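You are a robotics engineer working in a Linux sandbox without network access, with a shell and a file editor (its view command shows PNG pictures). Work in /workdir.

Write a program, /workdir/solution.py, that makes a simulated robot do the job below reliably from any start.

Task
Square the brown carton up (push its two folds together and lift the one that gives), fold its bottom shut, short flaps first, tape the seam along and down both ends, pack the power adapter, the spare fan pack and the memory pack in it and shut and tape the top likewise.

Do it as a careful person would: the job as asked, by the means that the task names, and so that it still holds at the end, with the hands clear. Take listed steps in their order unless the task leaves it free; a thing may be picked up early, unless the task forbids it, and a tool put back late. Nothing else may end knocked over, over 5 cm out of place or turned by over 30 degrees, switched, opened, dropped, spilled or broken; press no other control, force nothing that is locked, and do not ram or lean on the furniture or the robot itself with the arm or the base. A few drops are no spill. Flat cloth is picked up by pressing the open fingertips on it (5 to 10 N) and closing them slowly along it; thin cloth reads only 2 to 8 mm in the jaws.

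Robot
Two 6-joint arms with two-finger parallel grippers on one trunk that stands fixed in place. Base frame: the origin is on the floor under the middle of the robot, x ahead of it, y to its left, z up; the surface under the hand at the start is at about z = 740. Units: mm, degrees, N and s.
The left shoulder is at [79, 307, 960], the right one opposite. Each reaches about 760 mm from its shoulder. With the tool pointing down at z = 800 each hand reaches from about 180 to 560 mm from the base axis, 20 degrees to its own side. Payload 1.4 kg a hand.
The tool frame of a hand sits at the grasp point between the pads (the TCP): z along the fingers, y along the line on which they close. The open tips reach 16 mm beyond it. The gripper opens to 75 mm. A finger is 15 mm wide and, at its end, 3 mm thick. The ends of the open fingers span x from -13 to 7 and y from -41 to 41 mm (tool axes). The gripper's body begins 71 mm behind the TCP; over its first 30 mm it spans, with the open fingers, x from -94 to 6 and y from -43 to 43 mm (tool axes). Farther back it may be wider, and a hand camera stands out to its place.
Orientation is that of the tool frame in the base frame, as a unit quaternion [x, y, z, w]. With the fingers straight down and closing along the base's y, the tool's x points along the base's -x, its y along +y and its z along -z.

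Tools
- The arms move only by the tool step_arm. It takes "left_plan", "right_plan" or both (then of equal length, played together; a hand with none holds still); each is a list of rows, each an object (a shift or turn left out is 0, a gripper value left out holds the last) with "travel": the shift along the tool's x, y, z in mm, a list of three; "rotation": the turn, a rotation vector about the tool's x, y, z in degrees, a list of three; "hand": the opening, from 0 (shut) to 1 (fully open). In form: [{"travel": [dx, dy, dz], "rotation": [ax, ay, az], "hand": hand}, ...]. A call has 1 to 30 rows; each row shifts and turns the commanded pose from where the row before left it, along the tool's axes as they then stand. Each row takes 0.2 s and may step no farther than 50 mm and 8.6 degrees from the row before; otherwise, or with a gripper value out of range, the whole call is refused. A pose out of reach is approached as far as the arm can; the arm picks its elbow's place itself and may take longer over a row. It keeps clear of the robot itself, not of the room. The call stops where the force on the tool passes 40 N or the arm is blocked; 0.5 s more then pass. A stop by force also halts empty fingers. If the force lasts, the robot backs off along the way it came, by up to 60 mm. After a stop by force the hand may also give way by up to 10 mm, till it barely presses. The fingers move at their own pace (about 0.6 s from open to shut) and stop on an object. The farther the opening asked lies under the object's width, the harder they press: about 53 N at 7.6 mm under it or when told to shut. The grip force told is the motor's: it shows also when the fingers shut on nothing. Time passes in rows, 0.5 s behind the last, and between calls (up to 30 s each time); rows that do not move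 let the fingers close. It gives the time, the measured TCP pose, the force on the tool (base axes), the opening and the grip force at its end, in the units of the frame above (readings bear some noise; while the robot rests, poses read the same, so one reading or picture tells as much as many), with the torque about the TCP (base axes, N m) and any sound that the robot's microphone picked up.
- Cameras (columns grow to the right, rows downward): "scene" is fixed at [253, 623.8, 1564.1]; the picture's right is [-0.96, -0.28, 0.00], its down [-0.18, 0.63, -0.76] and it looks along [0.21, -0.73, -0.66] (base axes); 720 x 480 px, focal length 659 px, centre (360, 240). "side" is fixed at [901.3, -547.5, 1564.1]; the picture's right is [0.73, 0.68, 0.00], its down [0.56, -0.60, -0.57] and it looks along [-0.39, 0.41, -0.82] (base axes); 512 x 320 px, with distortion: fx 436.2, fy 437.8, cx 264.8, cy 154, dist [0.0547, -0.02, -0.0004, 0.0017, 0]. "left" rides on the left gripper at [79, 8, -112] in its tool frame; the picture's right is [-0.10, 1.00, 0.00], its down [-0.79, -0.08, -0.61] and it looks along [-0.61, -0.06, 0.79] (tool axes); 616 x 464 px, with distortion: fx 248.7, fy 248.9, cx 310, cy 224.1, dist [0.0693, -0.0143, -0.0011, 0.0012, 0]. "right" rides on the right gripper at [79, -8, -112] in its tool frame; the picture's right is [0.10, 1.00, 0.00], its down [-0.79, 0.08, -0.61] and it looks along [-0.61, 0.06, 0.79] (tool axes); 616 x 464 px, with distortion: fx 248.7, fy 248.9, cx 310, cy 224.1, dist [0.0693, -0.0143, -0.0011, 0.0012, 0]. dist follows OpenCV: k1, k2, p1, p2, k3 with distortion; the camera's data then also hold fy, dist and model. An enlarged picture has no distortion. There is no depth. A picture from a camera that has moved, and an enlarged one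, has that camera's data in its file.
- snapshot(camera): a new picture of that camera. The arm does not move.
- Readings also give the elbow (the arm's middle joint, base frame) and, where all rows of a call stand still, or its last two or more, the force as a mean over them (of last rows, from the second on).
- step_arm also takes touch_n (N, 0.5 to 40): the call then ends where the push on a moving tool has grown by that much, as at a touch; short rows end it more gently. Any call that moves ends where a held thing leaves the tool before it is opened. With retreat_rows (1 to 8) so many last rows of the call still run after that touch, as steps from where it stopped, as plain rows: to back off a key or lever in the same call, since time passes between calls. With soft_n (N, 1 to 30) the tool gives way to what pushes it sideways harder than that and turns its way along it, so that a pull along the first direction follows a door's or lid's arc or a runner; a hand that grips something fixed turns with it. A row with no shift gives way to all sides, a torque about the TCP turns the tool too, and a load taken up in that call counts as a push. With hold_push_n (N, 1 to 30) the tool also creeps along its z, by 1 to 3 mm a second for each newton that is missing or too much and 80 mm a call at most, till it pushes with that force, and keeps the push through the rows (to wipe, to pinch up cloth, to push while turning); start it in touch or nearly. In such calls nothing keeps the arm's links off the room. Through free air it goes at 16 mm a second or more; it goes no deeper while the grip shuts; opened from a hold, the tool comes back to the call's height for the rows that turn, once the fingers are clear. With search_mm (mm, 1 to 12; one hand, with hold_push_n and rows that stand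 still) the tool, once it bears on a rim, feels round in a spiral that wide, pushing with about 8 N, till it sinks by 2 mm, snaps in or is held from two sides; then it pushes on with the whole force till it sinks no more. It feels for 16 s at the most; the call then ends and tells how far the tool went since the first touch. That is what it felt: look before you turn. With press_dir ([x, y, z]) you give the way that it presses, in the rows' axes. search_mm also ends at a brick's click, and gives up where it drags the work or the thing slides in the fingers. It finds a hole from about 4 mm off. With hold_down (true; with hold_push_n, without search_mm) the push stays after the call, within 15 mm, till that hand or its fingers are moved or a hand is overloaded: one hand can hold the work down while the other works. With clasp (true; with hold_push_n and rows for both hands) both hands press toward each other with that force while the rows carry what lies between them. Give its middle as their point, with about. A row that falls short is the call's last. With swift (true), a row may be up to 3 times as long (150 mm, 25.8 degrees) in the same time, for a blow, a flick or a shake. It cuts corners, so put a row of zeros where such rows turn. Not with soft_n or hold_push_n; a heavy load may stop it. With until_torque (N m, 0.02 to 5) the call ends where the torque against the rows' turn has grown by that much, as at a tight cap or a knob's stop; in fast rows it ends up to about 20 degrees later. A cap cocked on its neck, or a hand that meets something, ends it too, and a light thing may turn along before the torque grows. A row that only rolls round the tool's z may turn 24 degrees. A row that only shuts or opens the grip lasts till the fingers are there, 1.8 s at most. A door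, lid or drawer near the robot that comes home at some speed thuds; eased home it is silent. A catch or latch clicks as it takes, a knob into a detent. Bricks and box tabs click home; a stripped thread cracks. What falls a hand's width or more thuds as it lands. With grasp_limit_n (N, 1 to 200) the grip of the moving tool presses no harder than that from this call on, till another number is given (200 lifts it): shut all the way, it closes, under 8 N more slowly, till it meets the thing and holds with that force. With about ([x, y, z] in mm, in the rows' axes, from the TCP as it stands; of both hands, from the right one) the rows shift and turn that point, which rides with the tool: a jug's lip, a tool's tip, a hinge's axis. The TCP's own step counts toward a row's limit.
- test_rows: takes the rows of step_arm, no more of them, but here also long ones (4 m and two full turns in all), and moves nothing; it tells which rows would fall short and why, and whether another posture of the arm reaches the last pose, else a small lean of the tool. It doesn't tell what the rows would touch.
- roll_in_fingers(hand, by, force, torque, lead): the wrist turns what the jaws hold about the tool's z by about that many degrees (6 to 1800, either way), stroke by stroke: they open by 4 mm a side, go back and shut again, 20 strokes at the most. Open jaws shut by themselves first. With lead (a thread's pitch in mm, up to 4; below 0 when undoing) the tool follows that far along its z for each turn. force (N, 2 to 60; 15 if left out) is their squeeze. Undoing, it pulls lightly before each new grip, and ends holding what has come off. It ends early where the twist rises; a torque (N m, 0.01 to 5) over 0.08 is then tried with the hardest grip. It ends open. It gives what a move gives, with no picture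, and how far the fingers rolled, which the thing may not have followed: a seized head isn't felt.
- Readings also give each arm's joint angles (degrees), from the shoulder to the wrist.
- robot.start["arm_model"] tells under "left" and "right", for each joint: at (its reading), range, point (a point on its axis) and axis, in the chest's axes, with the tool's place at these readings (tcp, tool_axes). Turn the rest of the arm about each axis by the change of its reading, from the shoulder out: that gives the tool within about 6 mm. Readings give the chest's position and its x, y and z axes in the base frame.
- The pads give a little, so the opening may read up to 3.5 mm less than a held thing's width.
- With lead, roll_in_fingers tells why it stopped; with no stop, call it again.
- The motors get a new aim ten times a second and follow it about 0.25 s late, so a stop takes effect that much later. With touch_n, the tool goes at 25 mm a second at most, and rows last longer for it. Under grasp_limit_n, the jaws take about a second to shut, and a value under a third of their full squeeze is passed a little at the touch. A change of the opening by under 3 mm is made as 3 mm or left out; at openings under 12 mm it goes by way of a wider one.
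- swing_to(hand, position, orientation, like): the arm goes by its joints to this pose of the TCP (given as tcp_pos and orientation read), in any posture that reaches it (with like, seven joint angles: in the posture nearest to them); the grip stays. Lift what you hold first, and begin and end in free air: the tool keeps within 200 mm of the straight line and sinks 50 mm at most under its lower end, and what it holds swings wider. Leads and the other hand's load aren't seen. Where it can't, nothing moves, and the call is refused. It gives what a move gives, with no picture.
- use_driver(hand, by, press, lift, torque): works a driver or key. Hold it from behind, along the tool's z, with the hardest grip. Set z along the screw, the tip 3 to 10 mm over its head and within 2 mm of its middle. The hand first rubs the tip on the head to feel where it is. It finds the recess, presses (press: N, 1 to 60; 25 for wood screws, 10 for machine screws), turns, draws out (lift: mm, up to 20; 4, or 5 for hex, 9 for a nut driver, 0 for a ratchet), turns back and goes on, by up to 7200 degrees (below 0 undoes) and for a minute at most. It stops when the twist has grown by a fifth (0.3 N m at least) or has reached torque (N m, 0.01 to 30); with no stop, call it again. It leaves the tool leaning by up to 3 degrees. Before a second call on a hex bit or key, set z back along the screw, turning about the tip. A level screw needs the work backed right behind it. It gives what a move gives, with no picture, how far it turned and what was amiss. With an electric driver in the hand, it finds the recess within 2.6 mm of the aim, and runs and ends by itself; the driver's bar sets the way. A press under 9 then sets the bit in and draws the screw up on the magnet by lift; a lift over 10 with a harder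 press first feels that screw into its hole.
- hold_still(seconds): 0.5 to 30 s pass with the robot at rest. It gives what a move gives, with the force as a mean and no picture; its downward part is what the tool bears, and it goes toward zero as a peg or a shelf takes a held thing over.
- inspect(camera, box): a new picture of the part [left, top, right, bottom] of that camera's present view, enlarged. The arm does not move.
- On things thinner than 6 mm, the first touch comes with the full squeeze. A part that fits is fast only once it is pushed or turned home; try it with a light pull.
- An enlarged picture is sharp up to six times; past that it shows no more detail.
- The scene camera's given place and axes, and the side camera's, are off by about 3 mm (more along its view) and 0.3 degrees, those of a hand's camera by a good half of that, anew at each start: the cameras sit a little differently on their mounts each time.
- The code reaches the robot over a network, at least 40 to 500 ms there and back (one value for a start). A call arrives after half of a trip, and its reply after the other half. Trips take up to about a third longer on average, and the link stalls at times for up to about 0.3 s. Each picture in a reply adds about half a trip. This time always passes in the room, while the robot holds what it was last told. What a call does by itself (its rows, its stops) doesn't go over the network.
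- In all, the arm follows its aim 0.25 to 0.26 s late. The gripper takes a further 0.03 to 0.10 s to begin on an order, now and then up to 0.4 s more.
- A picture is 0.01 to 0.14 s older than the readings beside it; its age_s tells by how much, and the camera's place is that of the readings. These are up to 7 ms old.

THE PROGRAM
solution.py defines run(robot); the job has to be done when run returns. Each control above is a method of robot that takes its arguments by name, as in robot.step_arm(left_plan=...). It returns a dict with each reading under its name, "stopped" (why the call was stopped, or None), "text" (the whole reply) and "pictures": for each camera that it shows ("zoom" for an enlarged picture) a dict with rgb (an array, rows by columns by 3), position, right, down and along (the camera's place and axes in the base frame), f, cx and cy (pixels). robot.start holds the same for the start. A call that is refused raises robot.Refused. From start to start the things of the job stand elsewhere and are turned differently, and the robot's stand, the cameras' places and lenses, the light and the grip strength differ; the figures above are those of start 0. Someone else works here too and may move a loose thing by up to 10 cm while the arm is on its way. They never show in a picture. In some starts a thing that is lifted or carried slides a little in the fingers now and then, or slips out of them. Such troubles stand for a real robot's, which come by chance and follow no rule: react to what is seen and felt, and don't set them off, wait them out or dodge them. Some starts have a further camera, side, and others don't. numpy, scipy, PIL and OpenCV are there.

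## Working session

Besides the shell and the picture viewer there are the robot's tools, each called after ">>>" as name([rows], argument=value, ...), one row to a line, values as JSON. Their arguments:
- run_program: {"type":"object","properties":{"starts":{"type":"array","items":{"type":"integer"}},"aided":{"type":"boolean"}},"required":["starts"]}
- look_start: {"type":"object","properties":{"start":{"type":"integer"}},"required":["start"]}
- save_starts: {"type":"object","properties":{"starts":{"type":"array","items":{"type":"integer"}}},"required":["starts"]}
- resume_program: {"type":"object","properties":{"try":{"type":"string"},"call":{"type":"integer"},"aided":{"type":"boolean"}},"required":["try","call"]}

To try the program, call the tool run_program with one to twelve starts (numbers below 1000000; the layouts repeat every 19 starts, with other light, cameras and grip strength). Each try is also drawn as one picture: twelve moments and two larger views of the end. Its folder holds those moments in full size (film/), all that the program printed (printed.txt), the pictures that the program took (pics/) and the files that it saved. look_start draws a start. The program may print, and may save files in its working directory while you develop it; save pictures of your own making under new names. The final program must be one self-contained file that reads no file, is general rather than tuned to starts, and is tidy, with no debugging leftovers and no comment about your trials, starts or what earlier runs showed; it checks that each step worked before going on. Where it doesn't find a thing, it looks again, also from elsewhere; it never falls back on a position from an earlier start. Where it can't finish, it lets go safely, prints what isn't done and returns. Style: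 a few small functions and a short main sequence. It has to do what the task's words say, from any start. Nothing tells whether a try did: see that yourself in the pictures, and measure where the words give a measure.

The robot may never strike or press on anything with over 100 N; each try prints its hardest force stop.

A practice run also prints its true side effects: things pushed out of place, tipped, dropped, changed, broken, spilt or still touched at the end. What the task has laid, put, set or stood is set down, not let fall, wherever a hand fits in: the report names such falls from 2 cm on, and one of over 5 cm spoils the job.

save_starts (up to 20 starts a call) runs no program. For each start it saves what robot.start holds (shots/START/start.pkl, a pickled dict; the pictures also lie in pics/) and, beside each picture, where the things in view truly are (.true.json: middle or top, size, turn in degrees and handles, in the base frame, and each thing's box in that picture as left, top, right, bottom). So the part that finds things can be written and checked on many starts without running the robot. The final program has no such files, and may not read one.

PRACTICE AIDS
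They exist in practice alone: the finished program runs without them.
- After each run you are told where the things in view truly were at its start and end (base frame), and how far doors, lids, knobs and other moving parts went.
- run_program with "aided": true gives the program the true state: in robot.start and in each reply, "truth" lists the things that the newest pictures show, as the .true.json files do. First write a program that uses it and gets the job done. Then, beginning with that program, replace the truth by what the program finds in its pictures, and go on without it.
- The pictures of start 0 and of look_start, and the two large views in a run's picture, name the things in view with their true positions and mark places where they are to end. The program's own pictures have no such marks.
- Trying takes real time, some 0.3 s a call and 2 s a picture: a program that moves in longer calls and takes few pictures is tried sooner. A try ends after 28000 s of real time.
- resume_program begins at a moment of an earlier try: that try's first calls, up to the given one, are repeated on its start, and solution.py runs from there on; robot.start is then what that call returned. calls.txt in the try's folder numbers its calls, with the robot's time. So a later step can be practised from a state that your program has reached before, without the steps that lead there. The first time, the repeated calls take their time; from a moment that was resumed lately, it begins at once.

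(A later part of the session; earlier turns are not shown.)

```bash
cd /workdir && cat src/e_look.py src/f_square.py src/g_flaps.py
```

```text
# ---------------------------------------------------------------- looking for things

TURNS = np.array([rot(Z, way) @ rot(Y, lean) @ rot(Z, roll - way) @ DOWN for lean in range(0, 76, 15)
                  for way in np.linspace(0, 360, 1 + lean // 3, endpoint=False) for roll in range(0, 360, 20)])
SIGHT = unit((-0.22, 0, 1))
SURE = 4.0
PUSHED = (8, 8, 0.5, 0.3, 0.3, 4)


def viewpoint(arm, thing, target, distance, tried=(), along=None):
    """Joint angles from which the hand's camera has a free view of the target: near by, but unlike those tried."""
    T = pose(target, TURNS) @ pose(-distance * SIGHT - (79, 0, -112))
    q = arm.joints(T)
    T, q = T[joint_margin(q) > 8], q[joint_margin(q) > 8]
    eyes = apply(T, (79, 0, -112))
    rays = np.linspace(eyes, target, 10)[:-1]
    others, radii = arm.other.balls(arm.other.q)
    gaps = [(cdist(rays.reshape(-1, 3), others) - radii - 40).min(1).reshape(rays.shape[:-1])]
    gaps += [box_gap(rays, box) - 15 for box in arm.cell.obstacles(but=[thing])[1:]]
    cost = np.linalg.norm((q - arm.order) * LEVERS, axis=1) + 30 * np.maximum(-np.min(gaps, (0, 1)), 0)
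    cost += 100 * np.maximum(35 - arm.clearance(q), 0)
    cost += 2500 * (1 - (target - eyes) / distance @ unit(-Z if along is None else along))
    for earlier in tried:
        cost += 15 * np.maximum(80 - np.linalg.norm((q - earlier) * (1, 1, 1, 1, 1.5, 0.6), axis=1), 0)
    if len(q) == 0:
        raise Trouble(f'the {arm.name} hand cannot get a view of the {thing.name}')
    return q[cost.argmin()]


def find(arm, thing, distance=260, along=None, sure=SURE, spot=(0, 0, 0)):
    """Look with a hand's camera, from one place after another, till the thing's place is known well. Returns the last view."""
    cell, tried = arm.cell, []
    cell.belief.loosen(thing, PUSHED)
    spots = itertools.cycle(SIDE[arm.name] * np.array([(70, 320, 0), (-40, 300, 0), (0, 0, 0), (0, -250, 0)]))
    for attempt in range(8):
        near, away = thing.place, distance + 20 * attempt
        if near is None or (attempt > 3 and thing is not cell.carton):
            near, away = lying_at(thing, *apply(cell.board.place, next(spots))[:2]), 420
        tried.append(viewpoint(arm, thing, apply(near, spot), away, tried, along))
        arm.go(arm.tool(tried[-1]))
        view = cell.view(arm)
        doubt = cell.see(view, thing, near, 280)
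        spot_packs(cell, view, near)
        if doubt < sure:
            return view
        if attempt % 2:
            cell.see(cell.view(cell.scene), thing, near, 450)
    raise Trouble(f'the {thing.name} is not found')


def spot_packs(cell, view, near):
    """Search a view for the packs whose places are not known."""
    for pack in cell.packs:
        if pack.place is None:
            cell.see(view, pack, lying_at(pack, *near[:2, 3]), 480)


def glance(thing, *eyes):
    """Measure a thing anew with cameras that stay where they are. Tells whether one of them saw it."""
    cell = thing.cell
    cell.belief.loosen(thing, PUSHED)
    return min(cell.see(cell.view(eye), thing) for eye in eyes) < 2.5 * SURE


def approach(thing, width, goals):
    """Bring hands to the places that goals() gives by a thing, and follow the thing if it has been moved meanwhile."""
    cell, settled = thing.cell, False
    for _ in range(5):
        before, arms = (thing.place, thing.values), goals()
        for arm, T in arms.items():
            arm.go(T, None if arm.held else width)
        if settled:
            return
        seen = glance(thing, cell.scene, *arms)
        if not seen:
            find(next(iter(arms)), thing)
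        settled = thing.offset(*before) < 15
        if seen and settled:
            return
    raise Trouble(f'the {thing.name} does not lie still')


def check_hold(arm):
    """Measure how the held thing sits in the jaws, in which it may have slid."""
    cell, thing = arm.cell, arm.held
    cell.belief.reset(thing, np.full(6 + len(thing.values), 5.0))
    if cell.see(cell.view(arm), thing, reach=0) < 2 * SURE:
        arm.hold = inv(thing.place) @ arm.place


def rest(arm, width=None):
    arm.go(pose((290, 400 * SIDE[arm.name], 990), rot(Z, 20 * SIDE[arm.name]) @ DOWN), width)


def find_flat_carton(cell):
    """Search the table before the robot with the scene camera, then with the hands' cameras."""
    near, tried = pose((450, -150, TOP + 6), LYING), []
    view = cell.view(cell.scene)
    for arm in (cell.right, cell.left) * 3:
        if cell.see(view, cell.carton, near, 350) < 10:
            return
        tried.append(viewpoint(arm, cell.carton, near[:3, 3], 420, tried))
        arm.go(arm.tool(tried[-1]))
        view = cell.view(arm)
        if cell.see(view, cell.carton, near, 350) > 10:
            rest(arm)
            view = cell.view(cell.scene)
    raise Trouble('the carton is not found')


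def calibrate(arm, looks=4):
    """Look at the flat carton from many sides, which shows the errors of the arm's readings."""
    cell, tried, seen = arm.cell, [], 0
    while seen < looks:
        if len(tried) > 2 * looks:
            raise Trouble(f'the {arm.name} camera does not see the carton')
        tried.append(viewpoint(arm, cell.carton, cell.carton.place[:3, 3], 340, tried, (0.3, -0.3 * SIDE[arm.name], -1)))
        arm.go(arm.tool(tried[-1]))
        view = cell.view(arm)
        seen += cell.see(view, cell.carton) < SURE
        cell.see(view, cell.board)
        spot_packs(cell, view, cell.board.place)


def survey(cell):
    find_flat_carton(cell)
    cell.board.place = flat_pose(*cell.carton.place[:2, 3], TOP, 0)
    cell.belief.reset(cell.board, (40, 40, 0.5, 0.1, 0.1, 4))
    for arm in (cell.left, cell.right):
        rest(arm)
    view = cell.view(cell.scene)
    cell.see(view, cell.board)
    cell.see(view, cell.gun, lying_at(cell.gun, *cell.board.place[:2, 3]), 480)
    spot_packs(cell, view, cell.board.place)
    for arm, things in ((cell.right, [cell.gun]), (cell.left, cell.packs)):
        calibrate(arm)
        for thing in things:
            find(arm, thing, 300, sure=1.5 * SURE)
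        rest(arm)


# ---------------------------------------------------------------- squaring the carton and standing it up

def touch(arm, frame, R, point, force=(0, 0, 0)):
    """The aim with which the finger tips push with a force at a point. The tool's axes R, point and force are in a frame."""
    return arm.pushing(arm.eased(frame @ tip_at(point, R)), frame[:3, :3] @ force, (0, 0, 12))


def under(carton):
    """Level frame on the board under the middle of the wall on which the carton lies; y runs to the left along that wall."""
    skew = carton.values[0]
    x, y, _ = apply(carton.place, (75 * sin(skew), 75 * cos(skew), 0))
    return flat_pose(x, y, TOP, heading(carton.place) - 90)


def expect_skews(carton, wall, *skews):
    guesses = [(wall @ pose((0, 0, 3.5), LYING) @ pose((-75 * sin(s), -75 * cos(s), 0)), np.r_[s, np.zeros(8)]) for s in skews]
    carton.expect(np.r_[8, 12, 3, 0.4, 0.4, 4, 8, np.full(8, 2.0)], *guesses)


def at_left_fold(arm, wall, opened, force=0.0, off=0.0, lift=0.0):
    """The left finger at its fold. With its tip on the board, it first leans so as to meet the fold at the height of the crease."""
    lean = np.interp(opened, (35, 80), (33, 43))
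    return touch(arm, wall, aim((0.22, -sin(lean), -cos(lean)), -X), (-5, 112.5 + off, 1.5 + lift), (0, -0.75 * force, -min(3 + 0.35 * force, 9)))


def at_right_fold(arm, wall, lean, opened, force=0.0, off=0.0, lift=0.0):
    """The right finger's flank at its fold, when the wall below that fold has risen by this angle.

    Near square the finger leans over the fold and presses down too, so that the carton does not slide when the left one leaves."""
    lean, depth = np.interp(opened, (50, 85), (lean, -35)), np.interp(opened, (2, 45), (8.5, 15))
    slope, down = max(opened, 90 - lean, 90), np.interp(opened, (2, 5, 70, 90, 105, 130), (2, 0, 0, 7, 7, 4)) * (force > 0)
    point = np.array([-5, -110 - 150 * cos(opened), 3.5 + 150 * sin(opened) + lift])
    point += depth * np.array([0, cos(slope), -sin(slope)]) - (4 + off) * np.array([0, sin(slope), cos(slope)])
    return touch(arm, wall, aim((0.15, sin(lean), -cos(lean)), -X), point, (0, force, -down))


def push_folds(cell, lean, force):
    """The left finger stands at the left fold; the right one pushes the right fold toward it and lifts it as it gives.

    As the creases spring back, it goes on well past square."""
    left, right, carton = cell.left, cell.right, cell.carton
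    start = np.clip(90 - carton.values[0], 2, 90)
    approach(carton, 0, lambda: {left: at_left_fold(left, under(carton), start, 0, 20, 70),
                                 right: at_right_fold(right, under(carton), lean, start, 0, 20, 70)})
    wall = under(carton)
    expect_skews(carton, wall, 0, 15, 30, 55, 88)

    def push(*stages, off=0, lift=0):
        cell.move({left: [at_left_fold(left, wall, *stage, off, lift) for stage in stages],
                   right: [at_right_fold(right, wall, lean, *stage, off, lift) for stage in stages]}, step=8, turn=4)
    push((start, 0), off=14)
    if start < 20:
        push((start, 4), (start, 9), *[(max(a, start), force) for a in (5, 12, 24)], (35, 0.7 * force), (45, 0.4 * force))
        if np.linalg.norm(left.tip - right.tip) > 360:
            push((20, 6), (2, 5), (2, 0))
            push((2, 0), off=15, lift=60)
            return
    push(*[(a, 3) for a in np.linspace(max(start, 55), 94, 5)])
    left.move(at_left_fold(left, wall, 94, 0, 8, 8), at_left_fold(left, wall, 94, 0, 150, 130), step=20)
    right.move(*[at_right_fold(right, wall, lean, a, 2.5) for a in np.linspace(100, 138, 6)], step=8)
    right.stay(15)
    right.move(*[at_right_fold(right, wall, lean, a) for a in np.linspace(138, 80, 8)], step=8)
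    right.move(at_right_fold(right, wall, lean, 80, 0, 20, 60))


def station(cell):
    """Where the carton is to stand while it is shut and taped: on the board and within easy reach of both hands."""
    x, y, _ = cell.board.place[:3, 3]
    ahead, aside = max(x - 470, 0), np.clip(-290 - y, 0, 45)
    return flat_pose(400 + ahead - 0.4 * aside, -130 + 0.55 * ahead - aside, STANDING, 133)


def flap_grip(arm, carton, goal):
    """The easiest hold on the upper flap of the lying carton, the hand's place before that flap, and its place once it has bent it up."""
    def grip(slant, bend):
        hold, hinge = tip_at((0, -76.7, 88), aim(-cos(slant) * Z - sin(slant) * X, X - Z)), pose((0, -76.7, 45.5))
        bent = carton.place @ hinge @ pose(R=rot(X, bend)) @ inv(hinge) @ hold
        return hold, pose(carton.place[:3, :3] @ (45, 0, 72) - 10 * Z) @ bent, bent

    def ease(grip):
        hold, before, bent = grip
        way = [before, bent, between(raised(bent, 80), raised(goal @ hold, 50), 0.5), goal @ hold]
        return min(joint_margin(arm.joints(np.array(way))).min(), 12) - 0.3 * angle(-bent[2, 2], 1) - 0.1 * abs(angle(-hold[0, 2], -hold[2, 2]) - 52)
    return max((grip(slant, bend) for slant in range(20, 71, 8) for bend in (20, 27, 35, 45)), key=ease)


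def stand_up(cell):
    """Lift the carton by its upper flap and stand it at the station with its bottom upward."""
    arm, carton, goal = cell.left, cell.carton, station(cell)
    approach(carton, 60, lambda: {arm: flap_grip(arm, carton, goal)[1]})
    hold, before, bent = flap_grip(arm, carton, goal)
    arm.move(raised(bent, -15), step=12)
    arm.move(bent, width=0, step=4, grasp_limit_n=40)
    arm.stay(4)
    if not 1.5 < arm.width < 7:
        arm.stay(4, 60)
        arm.move(before, step=15)
        raise Trouble('the flap is not gripped')
    arm.carry(carton, hold)
    hanging = bent @ inv(hold)
    hanging[2, 3] = TOP + 195
    arm.move(*[between(hanging, raised(goal, 60), t) @ hold for t in np.linspace(0, 1, 5)], step=12, turn=4)
    check_hold(arm)
    set_down(arm, goal)
    look_over(cell)


def set_down(arm, place):
    """Stand the carton level and without pressing on it, which would skew it."""
    carton, T = arm.held, place @ arm.hold
    arm.move(raised(T, 30), step=12, turn=4)
    arm.move(raised(T, 4), step=5)
    carton.fall(place)
    arm.carry(None)
    arm.stay(4, 40)
    arm.move(pose(place[:3, :3] @ (45, 0, 72)) @ T, step=15)


def look_over(cell):
    """Measure the carton anew, from the side that shows its skew if it lies."""
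    lying = abs(cell.carton.place[2, 2]) < 0.5
    return find(cell.left, cell.carton, *((340, (1, -0.4, -1), 0.7 * SURE) if lying else (380, (0.5, -0.6, -1))))


def set_up(cell):
    carton, pushes = cell.carton, iter(((3, 22), (0, 24), (3, 24), (6, 25), (-3, 26), (3, 27), (8, 27), (0, 27)))
    while abs(carton.place[2, 2]) < 0.5:
        push = next(pushes, None)
        if push is None:
            raise Trouble('the carton does not stay square and stand')
        if carton.values[0] < 3:
            stand_up(cell)
        else:
            push_folds(cell, *push)
            rest(cell.right)
            look_over(cell)


# ---------------------------------------------------------------- shutting the flaps

def at(arm, R, point, force=(0, 0, 0)):
    """As touch, in the carton's frame."""
    carton = arm.cell.carton
    return touch(arm, carton.place, R, point + X * point[1] * sin(carton.values[0]), force)


def expect_flaps(carton, *choices):
    """After work on the upper flaps: their angles are near one of these sets, and the carton may have slid."""
    guesses = [(carton.place, np.r_[carton.values[0], flaps, carton.values[5:]]) for flaps in (*choices, carton.values[1:5])]
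    carton.expect(np.r_[6, 6, 0.7, 0.6, 0.6, 3, 3, np.full(4, 10.0), np.full(4, 2.0)], *guesses)


def doubt_flaps(carton):
    """After trouble, the upper flaps of the standing carton may be at any stage of their folding."""
    if not carton.guesses and carton.place[2, 2] > 0.5:
        expect_flaps(carton, carton.values[1:5], (0, 0, 0, 0), (30, 0, 0, 0), (92, 0, 0, 0), (92, 42, 0, 0), (92, 85, 50, 0), (92, 85, 50, 50), (90, 90, 90, 90))


def wedge(arm, R, out, fold, along, slope=41, inset=22, lean=22):
    """The aim that holds a flap at an angle by a steep push on its edge, which does not shift the light carton.

    out is the way that the flap's wall faces; slope is that of the finger's flank, inset how far the tip lies past the edge."""
    hinge, spring = (111.75 * out + 41.5 * Z, 240) if out[0] else (76.7 * out + 45.5 * Z, 420)
    flank, lean = max(fold, slope), np.clip(90 - fold, 0, lean)
    point = hinge + 76 * (Z * cos(fold) - out * sin(fold)) + along * np.abs(np.cross(out, Z))
    point += inset * (out * sin(flank) - Z * cos(flank)) + 4 * (out * cos(flank) + Z * sin(flank))
    force = spring * np.clip(0.4 + fold / 25, 0, 1) / ((76 if fold < slope else 76 - inset) * max(sin(fold + lean), 0.3))
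    return at(arm, R, point, -force * (out * sin(lean) + Z * cos(lean)))


def fold_short(cell, out):
    arm, R = cell.right, aim(0.47 * out + (0, -0.05, -1), Y)
    approach(cell.carton, 0, lambda: {arm: at(arm, R, 130 * out + (0, 15, 165))})
    arm.move(at(arm, R, 132 * out + (0, 15, 105)), step=15)
    arm.move(*[wedge(arm, R, out, fold, 15) for fold in np.arange(0, 91, 7.5)], step=8)
    arm.move(wedge(arm, R, out, 70, 15), at(arm, R, 100 * out + (0, 15, 100)), at(arm, R, 105 * out + (0, 15, 160)), step=15)


def crease_left_flap(cell):
    """Push the left flap down into the carton and pinch it against its wall, so that it springs back no further than level."""
    arm, carton, R = cell.right, cell.carton, aim(-Z, Y)
    entry = 164 - 76 * sin(min(carton.values[1], 32))

    def jaws(x, z, force=0):
        return at(arm, R, (x, 22, z), (0, 0, -force))
    approach(carton, 75, lambda: {arm: jaws(entry, 160)})
    arm.move(jaws(entry, 100), step=15)
    arm.move(jaws(120, 88), jaws(102, 72, 2), jaws(98, 58, 3), jaws(96, 45, 4), jaws(96, 25, 4), step=8)
    if apply(inv(carton.place), arm.tip)[2] < 36:
        arm.move(jaws(96, 5, 4), step=8)
        for width in (45, 10):
            arm.move(*[jaws(116 - width / 2, 3, 4)] * 4, step=4, width=width, grasp_limit_n=30)
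        arm.move(*[jaws(96, 10)] * 3, step=8, width=75)
        expect_flaps(carton, (92, *carton.values[2:5]))
    arm.move(jaws(96, 50), jaws(100, 155), step=12)


def fold_long(cell, out):
    """The left finger folds a long flap down and stays on it. Returns the poses by which it leaves."""
    arm, R = cell.left, aim(0.45 * out + (-0.8, 0, -0.42), -Z)
    folds = [wedge(arm, R, out, fold, 55, 58, 20, 16) for fold in np.arange(0, 91, 7.5)]
    arm.go(at(arm, R, 97 * out + (65, 0, 165)), 0)
    arm.move(at(arm, R, 99 * out + (55, 0, 125)), step=15)
    arm.move(*folds, step=8)
    return folds[8], at(arm, R, 50 * out + (55, 0, 115)), at(arm, R, 40 * out + (100, 0, 155))


def fold_long_flaps(cell):
    """While the left finger folds each long flap, the right one holds down the flap that was folded before it."""
    left, right, carton, R = cell.left, cell.right, cell.carton, aim((0, -0.3, -1), Y)
    look_over(cell)
    approach(carton, 0, lambda: {right: at(right, R, (-95, -22, 160))})
    right.move(at(right, R, (-95, -22, 110)), step=15)
    right.move(*[wedge(right, R, -X, fold, -22, 0, 18) for fold in (40, 60, 80, 95)], step=8)
    leaving = fold_long(cell, Y)
    expect_flaps(carton, (90, 85, 50, 50), (90, 85, 50, carton.values[4]))
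    right.move(at(right, R, (-60, -22, 70)), at(right, R, (-60, 25, 70)), wedge(right, R, Y, 90, -60, 0, 24), step=10)
    left.move(*leaving, step=10)
    left.move(*fold_long(cell, -Y), step=10)
    right.move(at(right, R, (-60, 38, 75)), at(right, R, (-60, 50, 150)), step=10)


def shut_flaps(cell):
    """Fold the short flaps, then the long ones over them. These stay ajar till they are taped.

    A short flap jams in a skewed carton, but squares it as it springs back."""
    carton = cell.carton
    rest(cell.left)
    for turn in range(12):
        skew, left, right, *long = carton.values[:5]
        if min(long) > 38:
            return
        recentre(cell)
        if left < 15 or left < 60 and abs(skew) > 3.5 + turn:
            fold_short(cell, X)
            expect_flaps(carton, (30, right, *long))
        elif left < 80:
            crease_left_flap(cell)
        elif right < 28:
            fold_short(cell, -X)
            expect_flaps(carton, (left, 42, *long))
        else:
            fold_long_flaps(cell)
        if not glance(carton, cell.scene, cell.right):
            find(cell.right, carton, 380, (0.3, 0.8, -1))
    raise Trouble('the flaps do not stay folded')
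```

```bash
cd /workdir && cat src/h_pack.py src/i_tape.py src/j_main.py
```

```text
# ---------------------------------------------------------------- carrying things, and packing

SLANTS = ((0, 0), (0, 10), (0, -10), (0.5, -16), (-0.5, 16), (0.6, -24), (-0.6, 24))
BERTHS = {'power adapter': (37, 0, 20), 'fan pack': (-29, 0, -20), 'memory pack': (-22, 26, -12)}


def room_at(arm, thing, T, more=()):
    """What the joints and the open hand have to spare at these poses by a thing, and above them. Below 0 it won't do."""
    q, above = arm.joints(T), arm.joints(raised(T, 60))
    gap = arm.clearance(q, 75, [*arm.cell.obstacles(but=[thing])[1:], *more])
    return np.minimum(np.minimum(joint_margin(q), joint_margin(above)) - 4, gap - 2)


def take(arm, thing, choose_hold, width, thickness, force):
    """Grip a thing that lies on the board, by the hold that choose_hold() gives, and lift it a little."""
    approach(thing, width, lambda: {arm: raised(thing.place @ choose_hold(), 60)})
    hold = choose_hold()
    T = thing.place @ hold
    arm.move(raised(T, 38), step=15)
    arm.move(T, step=8)
    arm.stay(8, 0, grasp_limit_n=force)
    if not -5 < arm.width - thickness < 4 + 25 * abs(hold[0, 1]):
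        arm.stay(4, width)
        arm.move(raised(T, 60), step=12)
        raise Trouble(f'the {thing.name} is not gripped')
    arm.source = thing.place
    arm.carry(thing, hold)
    arm.move(raised(T, 15), step=6, turn=4)


def let_go(arm, width):
    T = arm.aim
    arm.held.expect(np.r_[4, 4, 1, 0.4, 0.4, 3], (arm.place @ inv(arm.hold), arm.held.values))
    arm.carry(None)
    arm.move(T, step=15, turn=5)
    arm.stay(5, width)


def put(arm, place, width):
    """Lay what a hand holds on the board."""
    thing, T = arm.held, place @ arm.hold
    arm.move(raised(T, 15), step=15, turn=4)
    arm.move(raised(T, -1), step=5)
    let_go(arm, width)
    thing.place = lying_at(thing, *thing.place[:2, 3], heading(thing.place))
    arm.move(raised(T, 60), step=15)


def put_back(arm):
    arm.go(raised(arm.source @ arm.hold, 60))
    put(arm, arm.source, min(arm.width + 30, 75))


def size_of(pack):
    return 2 * pack.skin().max(0)


def pack_holds(pack, leans=(42, 45), slants=((0, 0),)):
    """Holds across a pack, with the fingers leaning along it. For more reach they may be tilted across it and swung aside."""
    length, width, height = size_of(pack)
    return np.array([pose((0, 0, max((width / 2 + 14) * abs(sin(tilt * height)) - 3, 0)), rot(Z, end + swing) @ rot(X, tilt * height))
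                     @ pose((12 if swing else 40 - length / 2, 0, 5 - height / 2 + 16 * cos(a)), aim((-sin(a), 0, -cos(a)), X))
                     for tilt, swing in slants for a in leans for end in (0, 180)])


def shifting_holds(arm, pack):
    """The plainest holds by which a hand can take a pack where it lies."""
    holds = pack_holds(pack, (8, 16, 0, 24, -8, 32, -16, 40, -24, 46), SLANTS)
    return holds[room_at(arm, pack, pack.place @ holds) > 0][:16]


def best_hold(arm, pack, holds, *places):
    """The first of the holds that leaves most to spare at all these places."""
    room = np.min([room_at(arm, pack, place @ holds) for place in places], 0) if len(holds) else [-1]
    if max(room) < 0:
        raise Trouble(f'the {pack.name} lies where it cannot be gripped')
    return holds[np.argmax(np.minimum(room, 6))]


def packable(pack, place):
    """Whether the left hand can take a pack from there as it must go into the carton."""
    carton = box_around(station(pack.cell), CORNERS * (120, 90, 121))
    return room_at(pack.cell.left, pack, place @ pack_holds(pack), [carton]).max() > 3


def in_the_way(pack, places):
    """How far a pack at these places would reach in where the carton is to be opened, or to be stood and turned over."""
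    cell, carton = pack.cell, pack.cell.carton
    zones = [box_around(station(cell), block((-135, -115, -400), (135, 150, 0)))]
    if abs(carton.place[2, 2]) < 0.5:
        zones.append(box_around(under(carton), block((-125, -330, -200), (125, 165, 200))))
    rim = np.vstack([pack.skin(), pack.skin() * (0, 1, 1)])
    return -np.min([box_gap(apply(places, rim), zone).min(-1) for zone in zones], 0)


def parking(arm, pack):
    """The best free place to which a hand can shift a pack, to be packed from there; or None."""
    cell, here, holds = pack.cell, pack.place, shifting_holds(arm, pack)
    x, y, turn = (a.ravel() for a in np.meshgrid(np.arange(-150, 151, 25), np.arange(60, 411, 25), np.arange(-90, 91, 15)))
    places = flat_pose(x + cell.board.place[0, 3], y + cell.board.place[1, 3], here[2, 3], heading(here) + turn)
    corners = apply(places, np.vstack([pack.skin() * (a, 1, 1) for a in (1, 0.4, 0)]))
    gaps = np.min([box_gap(corners, box).min(-1) for box in cell.obstacles(but=[pack])[1:]], 0)
    spare = joint_margin(cell.left.joints(places[:, None] @ pack_holds(pack))).max(1)
    cost = np.linalg.norm(places[:, :2, 3] - here[:2, 3], axis=1) + np.abs(turn) + 6 * np.maximum(45 - gaps, 0)
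    cost += 6 * np.maximum(45 - spare, 0) + 30 * np.maximum(in_the_way(pack, places) + 12, 0) * (arm is cell.left)
    allowed = (gaps > 15) & cell.on_board(corners, -12).all(-1) & (joint_margin(arm.joints(places[:, None] @ holds)) > 8).any(1)
    best = [k for k in sorted(np.flatnonzero(allowed), key=cost.__getitem__)[:150] if room_at(arm, pack, places[k] @ holds).max() > 3]
    return places[min(best, key=lambda k: cost[k] + 250 * (not packable(pack, places[k])))] if best else None


def park(pack):
    """Shift a pack to a better place, if a hand can. Tells whether one could."""
    cell, width = pack.cell, size_of(pack)[1]
    for arm in (cell.left, cell.right):
        place = parking(arm, pack)
        if place is not None:
            take(arm, pack, lambda: best_hold(arm, pack, shifting_holds(arm, pack), pack.place, place), width + 25, width, 18)
            arm.move(raised(pack.place @ arm.hold, 48), raised(place @ arm.hold, 48), step=20, turn=5)
            put(arm, place, width + 25)
            rest(cell.right)
            find(cell.left, pack, 280)
            return True
    return False


def make_room(cell):
    """Shift the packs that lie in the carton's way or beyond the left hand's reach."""
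    for _ in range(6):
        if not any(park(pack) for pack in cell.packs if in_the_way(pack, pack.place) > 0 or len(shifting_holds(cell.left, pack)) == 0):
            return


def stow(cell, pack):
    """Lay a pack in the open carton, well away from the left flap. The hand goes in aslant, with its camera."""
    arm, carton = cell.left, cell.carton
    (length, width, height), (side, floor, tilt) = size_of(pack), BERTHS[pack.name]
    take(arm, pack, lambda: best_hold(arm, pack, pack_holds(pack), pack.place), width + 25, width, 18)
    berth = pose((length / 2 - 101, side, floor - 41 + (height * cos(tilt) + width * abs(sin(tilt))) / 2), rot(X, tilt))
    inside = berth @ pose(R=rot(Z, 180 * (arm.hold[0, 0] < 0))) @ arm.hold
    way = [pose((x, y, z), inside[:3, :3]) for x, y, z in ((40, side / 2, 160), (-10, side / 2, 130), (-52, side / 2, 98), (-58, side, floor + 15))]
    arm.move(raised(arm.aim, 40), step=15)
    approach(carton, None, lambda: {arm: carton.place @ way[0]})
    arm.move(*[carton.place @ T for T in way[1:]], step=12)
    arm.move(carton.place @ inside, step=6)
    let_go(arm, width + 12)
    arm.move(*[carton.place @ T for T in way[::-1]], step=12)


def lies_inside(pack):
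    """Whether a look down into the carton shows the pack's colour there."""
    cell = pack.cell
    view = find(cell.left, cell.carton, 330, -Z, 2 * SURE)
    spots = np.stack(np.meshgrid(np.arange(-106, 107, 4), np.arange(-72, 73, 4), -15), -1)[:, :, 0]
    marked = pack.colours(view)[1] * (1 - carton_colours(view)[0]) * view.inside
    area = 16 * (sample(marked, view.project(apply(cell.carton.place, spots))) > 0.5).sum()
    log('INSIDE', pack.name, round(area / np.prod(size_of(pack)[:2]), 2))
    return area > 0.22 * np.prod(size_of(pack)[:2])


def pack_in(cell, name):
    pack, = (pack for pack in cell.packs if pack.name == name)
    for _ in range(4):
        if box_gap(pack.place[:3, 3], cell.carton.box()) < 10 and lies_inside(pack):
            cell.packs.remove(pack)
            return
        recentre(cell)
        find(cell.left, pack, 280)
        for _ in range(3):
            if not packable(pack, pack.place):
                park(pack)
        stow(cell, pack)
    raise Trouble(f'the {name} does not end up in the carton')


# ---------------------------------------------------------------- taping

def gun_holds(leans, side):
    return np.array([tip_at((-50, -17.5, -14), aim((sin(a), 0, -cos(a)), side * X)) for a in leans])


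TURNING_HOLDS, WORKING_HOLD = gun_holds((25, 15, 33, 40), -1), gun_holds([18], 1)


def shift_gun(cell, place):
    """Lay the gun in another place, by a hold that the wrist can reach however it lies."""
    arm, gun = cell.right, cell.gun
    take(arm, gun, lambda: best_hold(arm, gun, TURNING_HOLDS, gun.place, place), 55, 23, 200)
    put(arm, place, 55)


def handy_place(cell):
    """The nearest place for the gun from which the right hand can take it in the hold for taping."""
    arm, gun, here = cell.right, cell.gun, cell.gun.place
    x, y, turn = (a.ravel() for a in np.meshgrid(np.arange(-120, 31, 15), np.arange(-40, 61, 20), np.arange(0, 91, 6)))
    places = flat_pose(here[0, 3] + x, here[1, 3] + y, here[2, 3], heading(here) + turn)
    skin = apply(places, gun.skin())
    gaps = np.min([box_gap(skin, box).min(-1) for box in cell.obstacles(but=[gun])[1:]], 0)
    room = np.minimum(room_at(arm, gun, places @ WORKING_HOLD[0]), np.max([room_at(arm, gun, places @ hold) for hold in TURNING_HOLDS], 0))
    cost = np.hypot(x, y) + turn + 15 * np.maximum(10 - room, 0) + 5 * np.maximum(60 - gaps, 0) + 500 * ~cell.on_board(places[:, :3, 3], 70)
    return places[cost.argmin()]


def take_gun(cell):
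    arm, gun = cell.right, cell.gun
    find(arm, gun, 300)
    if cell.gun_home is None:
        cell.gun_home = gun.place
    if room_at(arm, gun, gun.place @ WORKING_HOLD).max() < 2:
        shift_gun(cell, handy_place(cell))
        find(arm, gun, 300)
    take(arm, gun, lambda: best_hold(arm, gun, WORKING_HOLD, gun.place), 55, 23, 200)
    arm.move(raised(arm.aim, 45), step=12)


def roller_at(arm, point, nose, force=(0, 0, 0)):
    """The aim with which the gun's roller pushes at a point of the carton's frame, with the gun's nose down by an angle."""
    C, R = arm.cell.carton.place, rot(Z, 180) @ rot(Y, nose) @ rot(X, 90)
    return arm.pushing(C @ pose(point - R @ ROLLER, R) @ arm.hold, C[:3, :3] @ force, apply(inv(arm.hold), ROLLER))


def hold_long_flaps(cell):
    """The left fingers straddle the seam near its end and press both long flaps shut. The gun waits by the other end."""
    arm, R = cell.left, aim((-1, 0, -1.2), -Z)
    approach(cell.carton, 72, lambda: {arm: at(arm, R, (70, 0, 145)), cell.right: roller_at(cell.right, (-175, 0, 40), 96)})
    check_hold(cell.right)
    arm.move(at(arm, R, (68, 0, 95)), at(arm, R, (68, 0, 70), (0, 0, -4)), step=10)
    arm.move(*[at(arm, R, (68, 0, 52), (0, 0, -5))] * 3, step=6, width=42)
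    arm.hold_down(16)
    if apply(inv(cell.carton.place), arm.tip)[2] > 59:
        raise Trouble('the long flaps do not shut')


def lay_tape(cell):
    """Roll the tape up the right end, along the seam and down the left end, and cut it there.

    Once the tape sticks, the gun cannot leave before the cut, so it goes on after a stop."""
    left, right, aside = cell.left, cell.right, 0.0
    low = -18 if cell.carton.place[2, 3] > UPRIGHT + 30 else -3

    def roll(*legs):
        nonlocal aside
        for x, z, nose, push, press in legs:
            try:
                right.move(roller_at(right, (x, aside, z), nose, (push, 0, -press)), step=5, turn=3)
            except Trouble:
                if right.held is None:
                    raise
            off = apply(inv(cell.carton.place) @ right.place @ inv(right.hold), ROLLER)[1]
            aside = np.clip(aside - 0.6 * off, -12, 12)
    roll((-150, low, 96, 0, 0), (-136, low, 96, 0, 0), (-123, low, 96, 4, 0), (-123, 18, 96, 5, 0), (-123, 43, 96, 5, 0), (-125, 50, 96, 0, 0),
         (-122, 66, 88, 0, 0), (-104, 66, 80, 0, 0), (-102, 58, 76, 0, 5), (-80, 58, 71, 1, 8), (-55, 58, 66, 1, 8))
    R = aim((-0.62, 0.67, -0.41), -Z)
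    left.lift_off(at(left, aim((-1, 0, -1.2), -Z), (100, -20, 90)))
    left.move(at(left, R, (75, -90, 90)), width=0)
    left.move(at(left, R, (55, -58, 70)), at(left, R, (55, -56, 47), (0, 0, -4)), step=10)
    left.hold_down(12)
    roll(*[(x, 58, 60 - x / 10, 1.5, 8) for x in (-25, 5, 35, 65, 95)], (108, 58, 46, 1, 4), (136, 44, 40, 0, 0), (133, 30, 24, 0, 0),
         (122, 30, 24, -4, 0), (122, 10, 24, -4, 0), *[(123, low - 3, nose, -3.5, 0) for nose in (24, 42, 60)], (160, low, 58, 0, 0))
    left.lift_off(at(left, R, (65, -110, 100)))


def tape_shows(arm):
    """Whether the tape stands out from the card on this hand's half of the seam and down that end."""
    carton, end, shown = arm.cell.carton, SIDE[arm.name], np.zeros(2, bool)
    spots = np.array([[(end * x, 0, 47.5) for x in (10, 50, 90)], [(end * 113.5, 0, z) for z in (35, 27, 19)]])
    for aside in (0, 0.8, -0.8):
        view = find(arm, carton, 310, carton.place[:3, :3] @ (-1.5 * end, aside, -1), 3 * SURE, (80 * end, 0, 20))
        pixels = np.array([view.project(apply(carton.place, spots + y * Y)) for y in (-42, -9, 9, 42)])
        tints = np.log(sample(view.rgb, pixels) + 8)
        contrast = np.linalg.norm(tints[1] + tints[2] - tints[0] - tints[3], axis=-1) / 2 * sample(view.inside, pixels).min(0)
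        log('TAPE', arm.name, ints(100 * contrast.ravel()))
        shown |= np.median(contrast, 1) > 0.13
        if shown.all():
            break
    rest(arm)
    return shown.all() and min(carton.values[3:5]) > 80


def tape(cell):
    left, right, carton = cell.left, cell.right, cell.carton
    for _ in range(3):
        if min(carton.values[3:5]) > 80 and tape_shows(right) and tape_shows(left):
            return
        recentre(cell)
        rest(left)
        take_gun(cell)
        hold_long_flaps(cell)
        expect_flaps(carton, (90, 90, 90, 90))
        lay_tape(cell)
        rest(left)
        right.move(roller_at(right, (170, 0, 110), 60), step=15, turn=4)
        put_back(right)
    raise Trouble('the tape does not hold')


def return_gun(cell):
    for _ in range(3):
        find(cell.right, cell.gun, 300)
        if cell.gun.offset(cell.gun_home, cell.gun.values) < 25:
            return
        shift_gun(cell, cell.gun_home)
    raise Trouble('the tape gun is not back in its place')


# ---------------------------------------------------------------- the job

def draw_back(arm):
    """Set down what a hand holds, and lift the hand clear."""
    above = arm.eased(raised(arm.place @ pose((0, 0, -25)), 60), margin=4)
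    if arm.pressing:
        arm.lift_off(above)
    elif arm.held is arm.cell.carton:
        set_down(arm, station(arm.cell))
    elif arm.held:
        arm.move(above, step=12)
        put_back(arm)
    else:
        if arm.cell.last[arm.name + '_grip_force'] > 5 and arm.width > 1.5:
            arm.stay(4, arm.width + 30)
        arm.move(above, step=12)


def withdraw(cell):
    """Bring both hands to rest, empty."""
    for action, arm in itertools.product((draw_back, rest), (cell.left, cell.right)):
        for _ in range(3):
            with contextlib.suppress(Trouble):
                action(arm)
                break


def attempt(cell, step, *arguments, tries=5):
    """Do a step; after trouble draw back, look at the carton and take the step up again. Tells whether it was done."""
    for count in range(tries):
        try:
            if count and step is not survey:
                doubt_flaps(cell.carton)
                look_over(cell)
            step(cell, *arguments)
            return True
        except Trouble as trouble:
            print(f'Trouble: {trouble}.')
            withdraw(cell)
    return False


STEPS = [('find the things', survey), ('make room', make_room), ('square the carton up', set_up),
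         ('fold its bottom shut', shut_flaps), ('tape its bottom', tape), ('turn it over', turn_over),
         *[(f'pack the {name}', pack_in, name) for name in BERTHS],
         ('fold its top shut', shut_flaps), ('tape its top', tape)]


def run(robot):
    cell, left_to_do = Cell(robot), list(STEPS)
    while left_to_do and attempt(cell, *left_to_do[0][1:]):
        left_to_do.pop(0)
    if cell.gun_home is not None and not attempt(cell, return_gun):
        left_to_do.append(('put the tape gun back',))
    withdraw(cell)
    print('Not done: ' + ', '.join(step[0] for step in left_to_do) + '.' if left_to_do else 'The carton is packed and taped.')
```

```bash
cd /workdir && cat src/z_dbg.py dev/x2.py dev/t14.py dev/t15.py ed.py
```

```text
# ================================================================ DEBUG (not in the final program)
import sys, builtins, glob, pickle, traceback, time
from PIL import Image
np.set_printoptions(precision=1, suppress=True, linewidth=220)
_log = open('log.txt', 'w')
def log(*a):
    builtins.print(*a, file=_log, flush=True)
def print(*a):
    builtins.print(*a); log('PRINT', *a)
NAMES = {'fan pack': 'spare fan pack', 'power adapter': 'power adapter', 'memory pack': 'memory pack', 'tape gun': 'red tape gun', 'board': 'grey work board'}
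class Counted:
    def __init__(self, robot, n=0):
        self._r, self.n, self.start, self.Refused = robot, n, robot.start, robot.Refused
    def __getattr__(self, k):
        f = getattr(self._r, k)
        def call(**a):
            self.n += 1
            r = f(**a)
            x = [l for l in r['text'].split('\n') if l and not l.startswith(('time', 'left_', 'right_', 'chest', 'left j', 'right j', 'taken', 'stops so', 'truth', 'picture', 'scene', 'left:', 'right:'))]
            if x and k == 'step_arm': log('      [%d]' % self.n, ' / '.join(x)[:200])
            return r
        return call
def ints(v): return ','.join('?' if x != x else str(int(round(x))) for x in v)
def truth(cell):
    return {t['name'].replace('brown carton ', ''): t for t in cell.last.get('truth') or []}
def carton_truth(cell):
    T = truth(cell)
    if 'brown carton' not in T: return None
    Zs = [unit(T[k]['axis']) for k in ('left wall', 'right wall', 'back wall') if k in T]
    Xs = [s * unit(T[k]['axis']) for k, s in (('back bottom flap', -1), ('front bottom flap', 1), ('back top flap', 1), ('front top flap', -1)) if k in T]
    ws = [T[k]['now'] for k in ('left wall', 'right wall') if k in T] + [180 - T[k]['now'] for k in ('back wall',) if k in T]
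    if not Zs or not Xs: return None
    R = aim(Zs[0], Xs[0]); w = np.mean(ws)
    C = pose(np.array(T['brown carton']['centre']) - 76.7 * R[:, 1] * sin(w) - 75 * R[:, 0] * cos(w), R)
    fl = [T.get(f'{a} {b} flap', {}).get('now', np.nan) for b in ('bottom', 'top') for a in ('left', 'right', 'front', 'back')]
    if R[2, 2] < -0.5:
        return C @ pose(R=rot(X, 180)), np.array([w - 90] + [fl[k] for k in (4, 5, 7, 6, 0, 1, 3, 2)])
    return C, np.array([90 - w] + fl)
def against_truth(thing):
    cell = thing.cell
    if thing.place is None: return 'unknown'
    if thing is cell.carton:
        t = carton_truth(cell)
        if t is None: return f'at {thing.place[:3, 3]} {thing.values.round()}'
        return f'err {ints(nudge_between(t[0], thing.place)[[0, 1, 2, 5]])} T {ints(t[1][:5])} E {ints(thing.values[:5])}'
    t = truth(cell).get(NAMES[thing.name])
    if t is None: return f'at {thing.place[:3, 3]} y{heading(thing.place):.0f}'
    return f"err {ints(thing.place[:3, 3] - t['centre'])} {(heading(thing.place) - t['yaw'] + 45) % 90 - 45:.1f}"
_pics = [0]
def overlay(v, things, text=''):
    im = (v.rgb * (0.6 + 0.4 * v.inside[..., None])).astype(np.uint8).copy()
    for t in things:
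        if t.place is None: continue
        parts = [apply(inv(v.place) @ t.place, p) for p in t.parts()]
        e, s, n = outline(v, parts, 5)
        for p in outline_pixels(v, parts, e, s): cv2.circle(im, (int(round(p[0])), int(round(p[1]))), 1, (255, 0, 255), -1)
    cv2.putText(im, text, (5, im.shape[0] - 8), 0, 0.7, (255, 255, 0), 2)
    return im
def state_of(cell):
    items = {i.name: i for i in [cell.left, cell.right, cell.scene, cell.board, cell.carton, cell.gun] + cell.packs}
    plain = lambda o: {k: v for k, v in o.__dict__.items() if k not in ('cell', 'colours', 'held', 'shape', 'yaws', 'robot', 'arms', 'left', 'right', 'scene', 'board', 'carton', 'gun', 'packs', 'belief')}
    d = dict(items={k: plain(v) for k, v in items.items()}, cell=plain(cell), cov=cell.belief.covariance, spans={k.name: v for k, v in cell.belief.spans.items()},
             held={a.name: a.held and a.held.name for a in cell.arms.values()}, n=cell.robot.n)
    d['cell']['last'] = {k: v for k, v in cell.last.items() if k != 'pictures'}
    return d
def restore(cell, d):
    items = {i.name: i for i in [cell.left, cell.right, cell.scene, cell.board, cell.carton, cell.gun] + cell.packs}
    for k, v in d['items'].items(): items[k].__dict__.update(v)
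    cell.__dict__.update(d['cell']); cell.belief.covariance = d['cov']; cell.belief.spans = {items[k]: v for k, v in d['spans'].items()}
    for k, v in d['held'].items(): cell.arms[k].held = v and items[v]
    cell.robot.n = d['n']; cell.packs = [p for p in cell.packs if p.name in d['items']]
def checkpoint(cell, name):
    pickle.dump(state_of(cell), open(f'cp_{name}.pkl', 'wb')); log('CHECKPOINT', name, cell.robot.n, 't', cell.last['time'])
def begin(robot):
    cell = Cell(Counted(robot)); cell.stage = None
    if robot.start['time'] > 0:
        for f in sorted(glob.glob('/workdir/runs/*/cp_*.pkl'), reverse=True):
            d = pickle.load(open(f, 'rb')); l = d['cell']['last']
            if abs(l['time'] - robot.start['time']) < 3 and all(np.allclose(l[k], robot.start[k], atol=1.5) for k in ('left_tcp_pos', 'right_tcp_pos')):
                restore(cell, d); cell.stage = f.split('cp_')[1][:-4]; log('RESUMED', f); break
        else: raise SystemExit('no checkpoint')
    return cell
def steps(cell, *pairs):
    names = [n for n, _ in pairs]
    try:
        for n, f in pairs[names.index(cell.stage) + 1 if cell.stage else 0:]:
            VERBOSE[0] = n != 'surveyed'; f(cell); checkpoint(cell, n)
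    except Exception: log(''.join(l for l in traceback.format_exc().splitlines(True) if l.strip(' ~^\n')))
_see, _update, _prepared = Cell.see, Belief.update, Cell.prepared
def prepared(self, eye, picture):
    v = _prepared(self, eye, picture); v.picture = picture
    return v
def update(self, view, thing, fit):
    view.fit = fit; _update(self, view, thing, fit)
def see(self, view, thing, *a, **k):
    view.fit = None; before = pickle.dumps(dict(state=state_of(self), picture=view.picture, thing=thing.name, eye=view.eye.name, args=a, options=k))
    ok = _see(self, view, thing, *a, **k); _pics[0] += 1
    log(f'see{_pics[0]} {view.eye.name} {thing.name}', f'{view.fit.share:.2f}/{view.fit.count} d{ok:.1f} {against_truth(thing)}' if ok < 1e9 else 'NO')
    Image.fromarray(overlay(view, [thing], f'{_pics[0]} {thing.name} {ok:.1f}')).save(f's{_pics[0]:03d}.jpg', quality=88)
    if ok > 1e9 or KEEP: open(f's{_pics[0]:03d}.pkl', 'wb').write(before)
    return ok
KEEP = True
Cell.see, Belief.update, Cell.prepared = see, update, prepared
def shot(cell, camera='scene', point=None, half=250):
    r = cell.robot.snapshot(camera=camera); p = r['pictures'][camera]
    if point is not None:
        v = View(cell.scene, p); u, w = v.project(np.array(point, float)); H, W = p['rgb'].shape[:2]
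        a = min(half * p['f'] / np.linalg.norm(np.array(point) - p['position']), W / 2); b = a * H / W
        u, w = np.clip(u, a, W - a), np.clip(w, b, H - b)
        p = cell.robot.inspect(camera=camera, box=[int(u - a), int(w - b), int(u + a), int(w + b)])['pictures']['zoom']
    _pics[0] += 1; Image.fromarray(p['rgb']).save(f's{_pics[0]:03d}.jpg', quality=88); log(f'   shot{_pics[0]}')
VERBOSE = [False]
_play = Cell.play
def play(self, paths, widths, **options):
    try:
        return _play(self, paths, widths, **options)
    finally:
        watch(self, sys._getframe(1).f_code.co_name)
        if VERBOSE[0] and sys._getframe(1).f_code.co_name != 'go':
            t = carton_truth(self); C = t[0] if t else self.carton.place
            o = ''
            for a in paths:
                p = apply(inv(C) @ a.place @ inv(a.hold), ROLLER) if a.held is self.gun else apply(inv(C), a.tip)
                o += f' {a.name[0]} {ints(p)} F{ints(C[:3, :3].T @ a.force)}' + (f' w{a.width:.0f}' if a.width > 1 else '')
            log(f'[{self.robot.n}]' + o, '|', '' if t is None else f'{ints(C[:3, 3])} y{heading(C):.0f} t{np.degrees(np.arccos(min(1, np.abs(C[2, :3]).max()))):.0f} ' + ints(t[1][:5]))
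Cell.play = play
_was = {}
def watch(cell, how):
    for name, t in truth(cell).items():
        if name in NAMES.values() or name == 'brown carton':
            p, held = np.array(t['centre']), any(a.held and NAMES.get(a.held.name, 'brown carton') == name for a in cell.arms.values())
            if name in _was and not held and not _was[name][1] and np.linalg.norm(p - _was[name][0]) > 20 and (name != 'brown carton' or how == 'go' == _was[name][2] ):
                log('MOVED', name, ints(_was[name][0]), '->', ints(p), 'in', how, 'call', _was[name][3], cell.robot.n)
            _was[name] = p, held, how, cell.robot.n
    for a in cell.arms.values():
        if a.held: _was.pop(NAMES.get(a.held.name, 'brown carton'), None)
_check_hold = check_hold
def check_hold(arm):
    h = arm.hold; _check_hold(arm); d = h @ inv(arm.hold); log('HOLD', arm.held.name, ints(d[:3, 3]), ints(rotvec(d[:3, :3])))
_Trouble_init = Trouble.__init__
def _ti(self, *a):
    _Trouble_init(self, *a); log('TROUBLE', a[0][:110], '<', ' '.join(f.name for f in traceback.extract_stack()[::-1][1:9] if f.name not in ('play', 'move', 'attempt', 'run', '<lambda>'))[:90])
Trouble.__init__ = _ti

def doing(cell, step, *a):
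    if not attempt(cell, step, *a): raise RuntimeError('gave up')
    log('STATE', against_truth(cell.carton))
LABELS = 'surveyed room standing shut taped turned pack1 pack2 packed shut2 taped2'.split()
def run(robot):
    steps(begin(robot), *[(n, lambda c, s=s: doing(c, *s[1:])) for n, s in zip(LABELS, STEPS)], ('home', lambda c: doing(c, return_gun)), ('end', withdraw))
"""t14.py [layouts]: whole job on the ideal robot; least joint margin, clearance and most easing per function"""
import sys; args=sys.argv[1:]; sys.argv=['x']
exec(open('/workdir/dev/t9.py').read().split('_parking=parking')[0])
tape_shows=lambda a:True; check_hold=lambda a:0
Arm.lift_off=lambda s,*p:(setattr(s,'pressing',False),s.move(*p))
_rows,_eased=Arm.rows,Arm.eased; low={}
FN=('lay_tape','hold_long_flaps','roll_over','recentre','stand_up','fold_short','crease_left_flap','fold_long','fold_long_flaps','push_folds')
def where():
    st=[f.name for f in traceback.extract_stack()]; n=[x for x in st if x in FN]
    return n[-1][:9] if n else None,'go' in st
def note(k,i,v): a=low.setdefault(k,[99,99,99]); a[i]=min(a[i],int(v))
def rows(self,path,width):
    n,go=where()
    if n and not go:
        note(n+self.name[0].upper(),0,joint_margin(path).min())
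        note(n+self.name[0].upper(),1,self.clearance(path,boxes=self.cell.obstacles(but=[self.cell.carton,self.cell.gun])[n=='push_fold':]).min())
    return _rows(self,path,width)
def eased(self,T,*a,**k):
    E=_eased(self,T,*a,**k); n,_=where()
    if n: note(n+self.name[0].upper(),2,-np.linalg.norm(nudge_between(T,E)[3:]))
    return E
Arm.rows,Arm.eased=rows,eased
def report(): r=' '.join(f'{k}{v}'.replace(' ','') for k,v in low.items() if v[0]<6 or v[1]<6 or v[2]<-18); low.clear(); return r
def one(s):
    c=ideal_cell(s)
    try:
        for name,f,*a in STEPS: f(c,*a)
        return_gun(c); return f'{s} OK {c.robot.rows} '+report()
    except Trouble as e: return f'{s} {e} {[(f.name,f.lineno) for f in traceback.extract_tb(e.__traceback__)[1:5]]} '+report()
if __name__=='__main__':
    import multiprocessing as mp
    with mp.Pool(2) as p:
        for r in p.imap(one,list(map(int,args)) if args else range(19)): print(r)
import sys; sys.argv=['x']
exec(open('/workdir/dev/fake.py').read())
cells=[]
for s in (0,2,6,9,14):
    c=ideal_cell(s); c.see(None,c.board); c.see(None,c.gun); cells.append(c)
    for a in c.arms.values(): c.robot.T[a.name]=pose((290, 400 * SIDE[a.name], 990), rot(Z, 20 * SIDE[a.name]) @ DOWN)
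    c.last=c.robot.reply()
def pts(edge): return [(150,55,105),(114,55,95),(150,0,105),(114,0,70),(114,20,185),(114,edge+30,172)]+[(114,*((0, edge, -4) - rot(X, a) @ (0, -136.5, 71.5))[1:]) for a in (104,130,155,180)]+[(140,edge-136,80),(150,edge-136,127)]
hp=np.vstack(hand_parts('right',0)); far=hp[:,2]<10
for lean,roll in ((38,165),(38,180),(38,195),(38,200),(34,160),(34,150),(30,150),(30,135)):
  R0=aim((sin(lean),0,-cos(lean)),Y)@rot(Z,roll); out=-(hp-(0,0,16))@R0[0]
  print('lean',lean,roll,'edge tilt',R0[0,:2].round(2)*100,'slack',(out[far]-0.08*(16-hp[far,2])).min().round(1))
  if lean==38 and roll>165: continue
  for edge in (60,95):
    b=np.arange(-90,21,5); R=rot(X,b)@R0
    for c in cells[1:4:2]:
        a=c.right; F=footing(station(c)); o=[]
        for gap,y,h in pts(edge):
            T=F@pose((-gap,y,h),R)@pose((0,0,-16)); q=a.joints(T); m=joint_margin(q); g=a.clearance(q,0,c.obstacles(but=[c.gun])); k=np.minimum(m,g*.7+3).argmax()
            o.append(f'{b[k]}:{m[k]:.0f}/{g[k]:.0f}')
        print('  ',edge,*o)
def sub(f, a, b):
    f = '/workdir/src/' + f if '/' not in f else f
    s = open(f).read(); assert s.count(a) == 1, (f, a[:60], s.count(a)); open(f, 'w').write(s.replace(a, b))
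def func(f, name, text, indent=''):
    """Replace a whole def."""
    import re
    f = '/workdir/src/' + f
    L = open(f).read().split('\n')
    i = [k for k, l in enumerate(L) if l.startswith(f'{indent}def {name}(')]; assert len(i) == 1, (name, i); i = i[0]
    j = i + 1
    while j < len(L) and (L[j] == '' or L[j].startswith(indent + ' ')): j += 1
    while L[j - 1] == '': j -= 1
    L[i:j] = text.strip('\n').split('\n') if text.strip() else []
    open(f, 'w').write(re.sub(r'\n{4,}', '\n\n\n', '\n'.join(L)))
```

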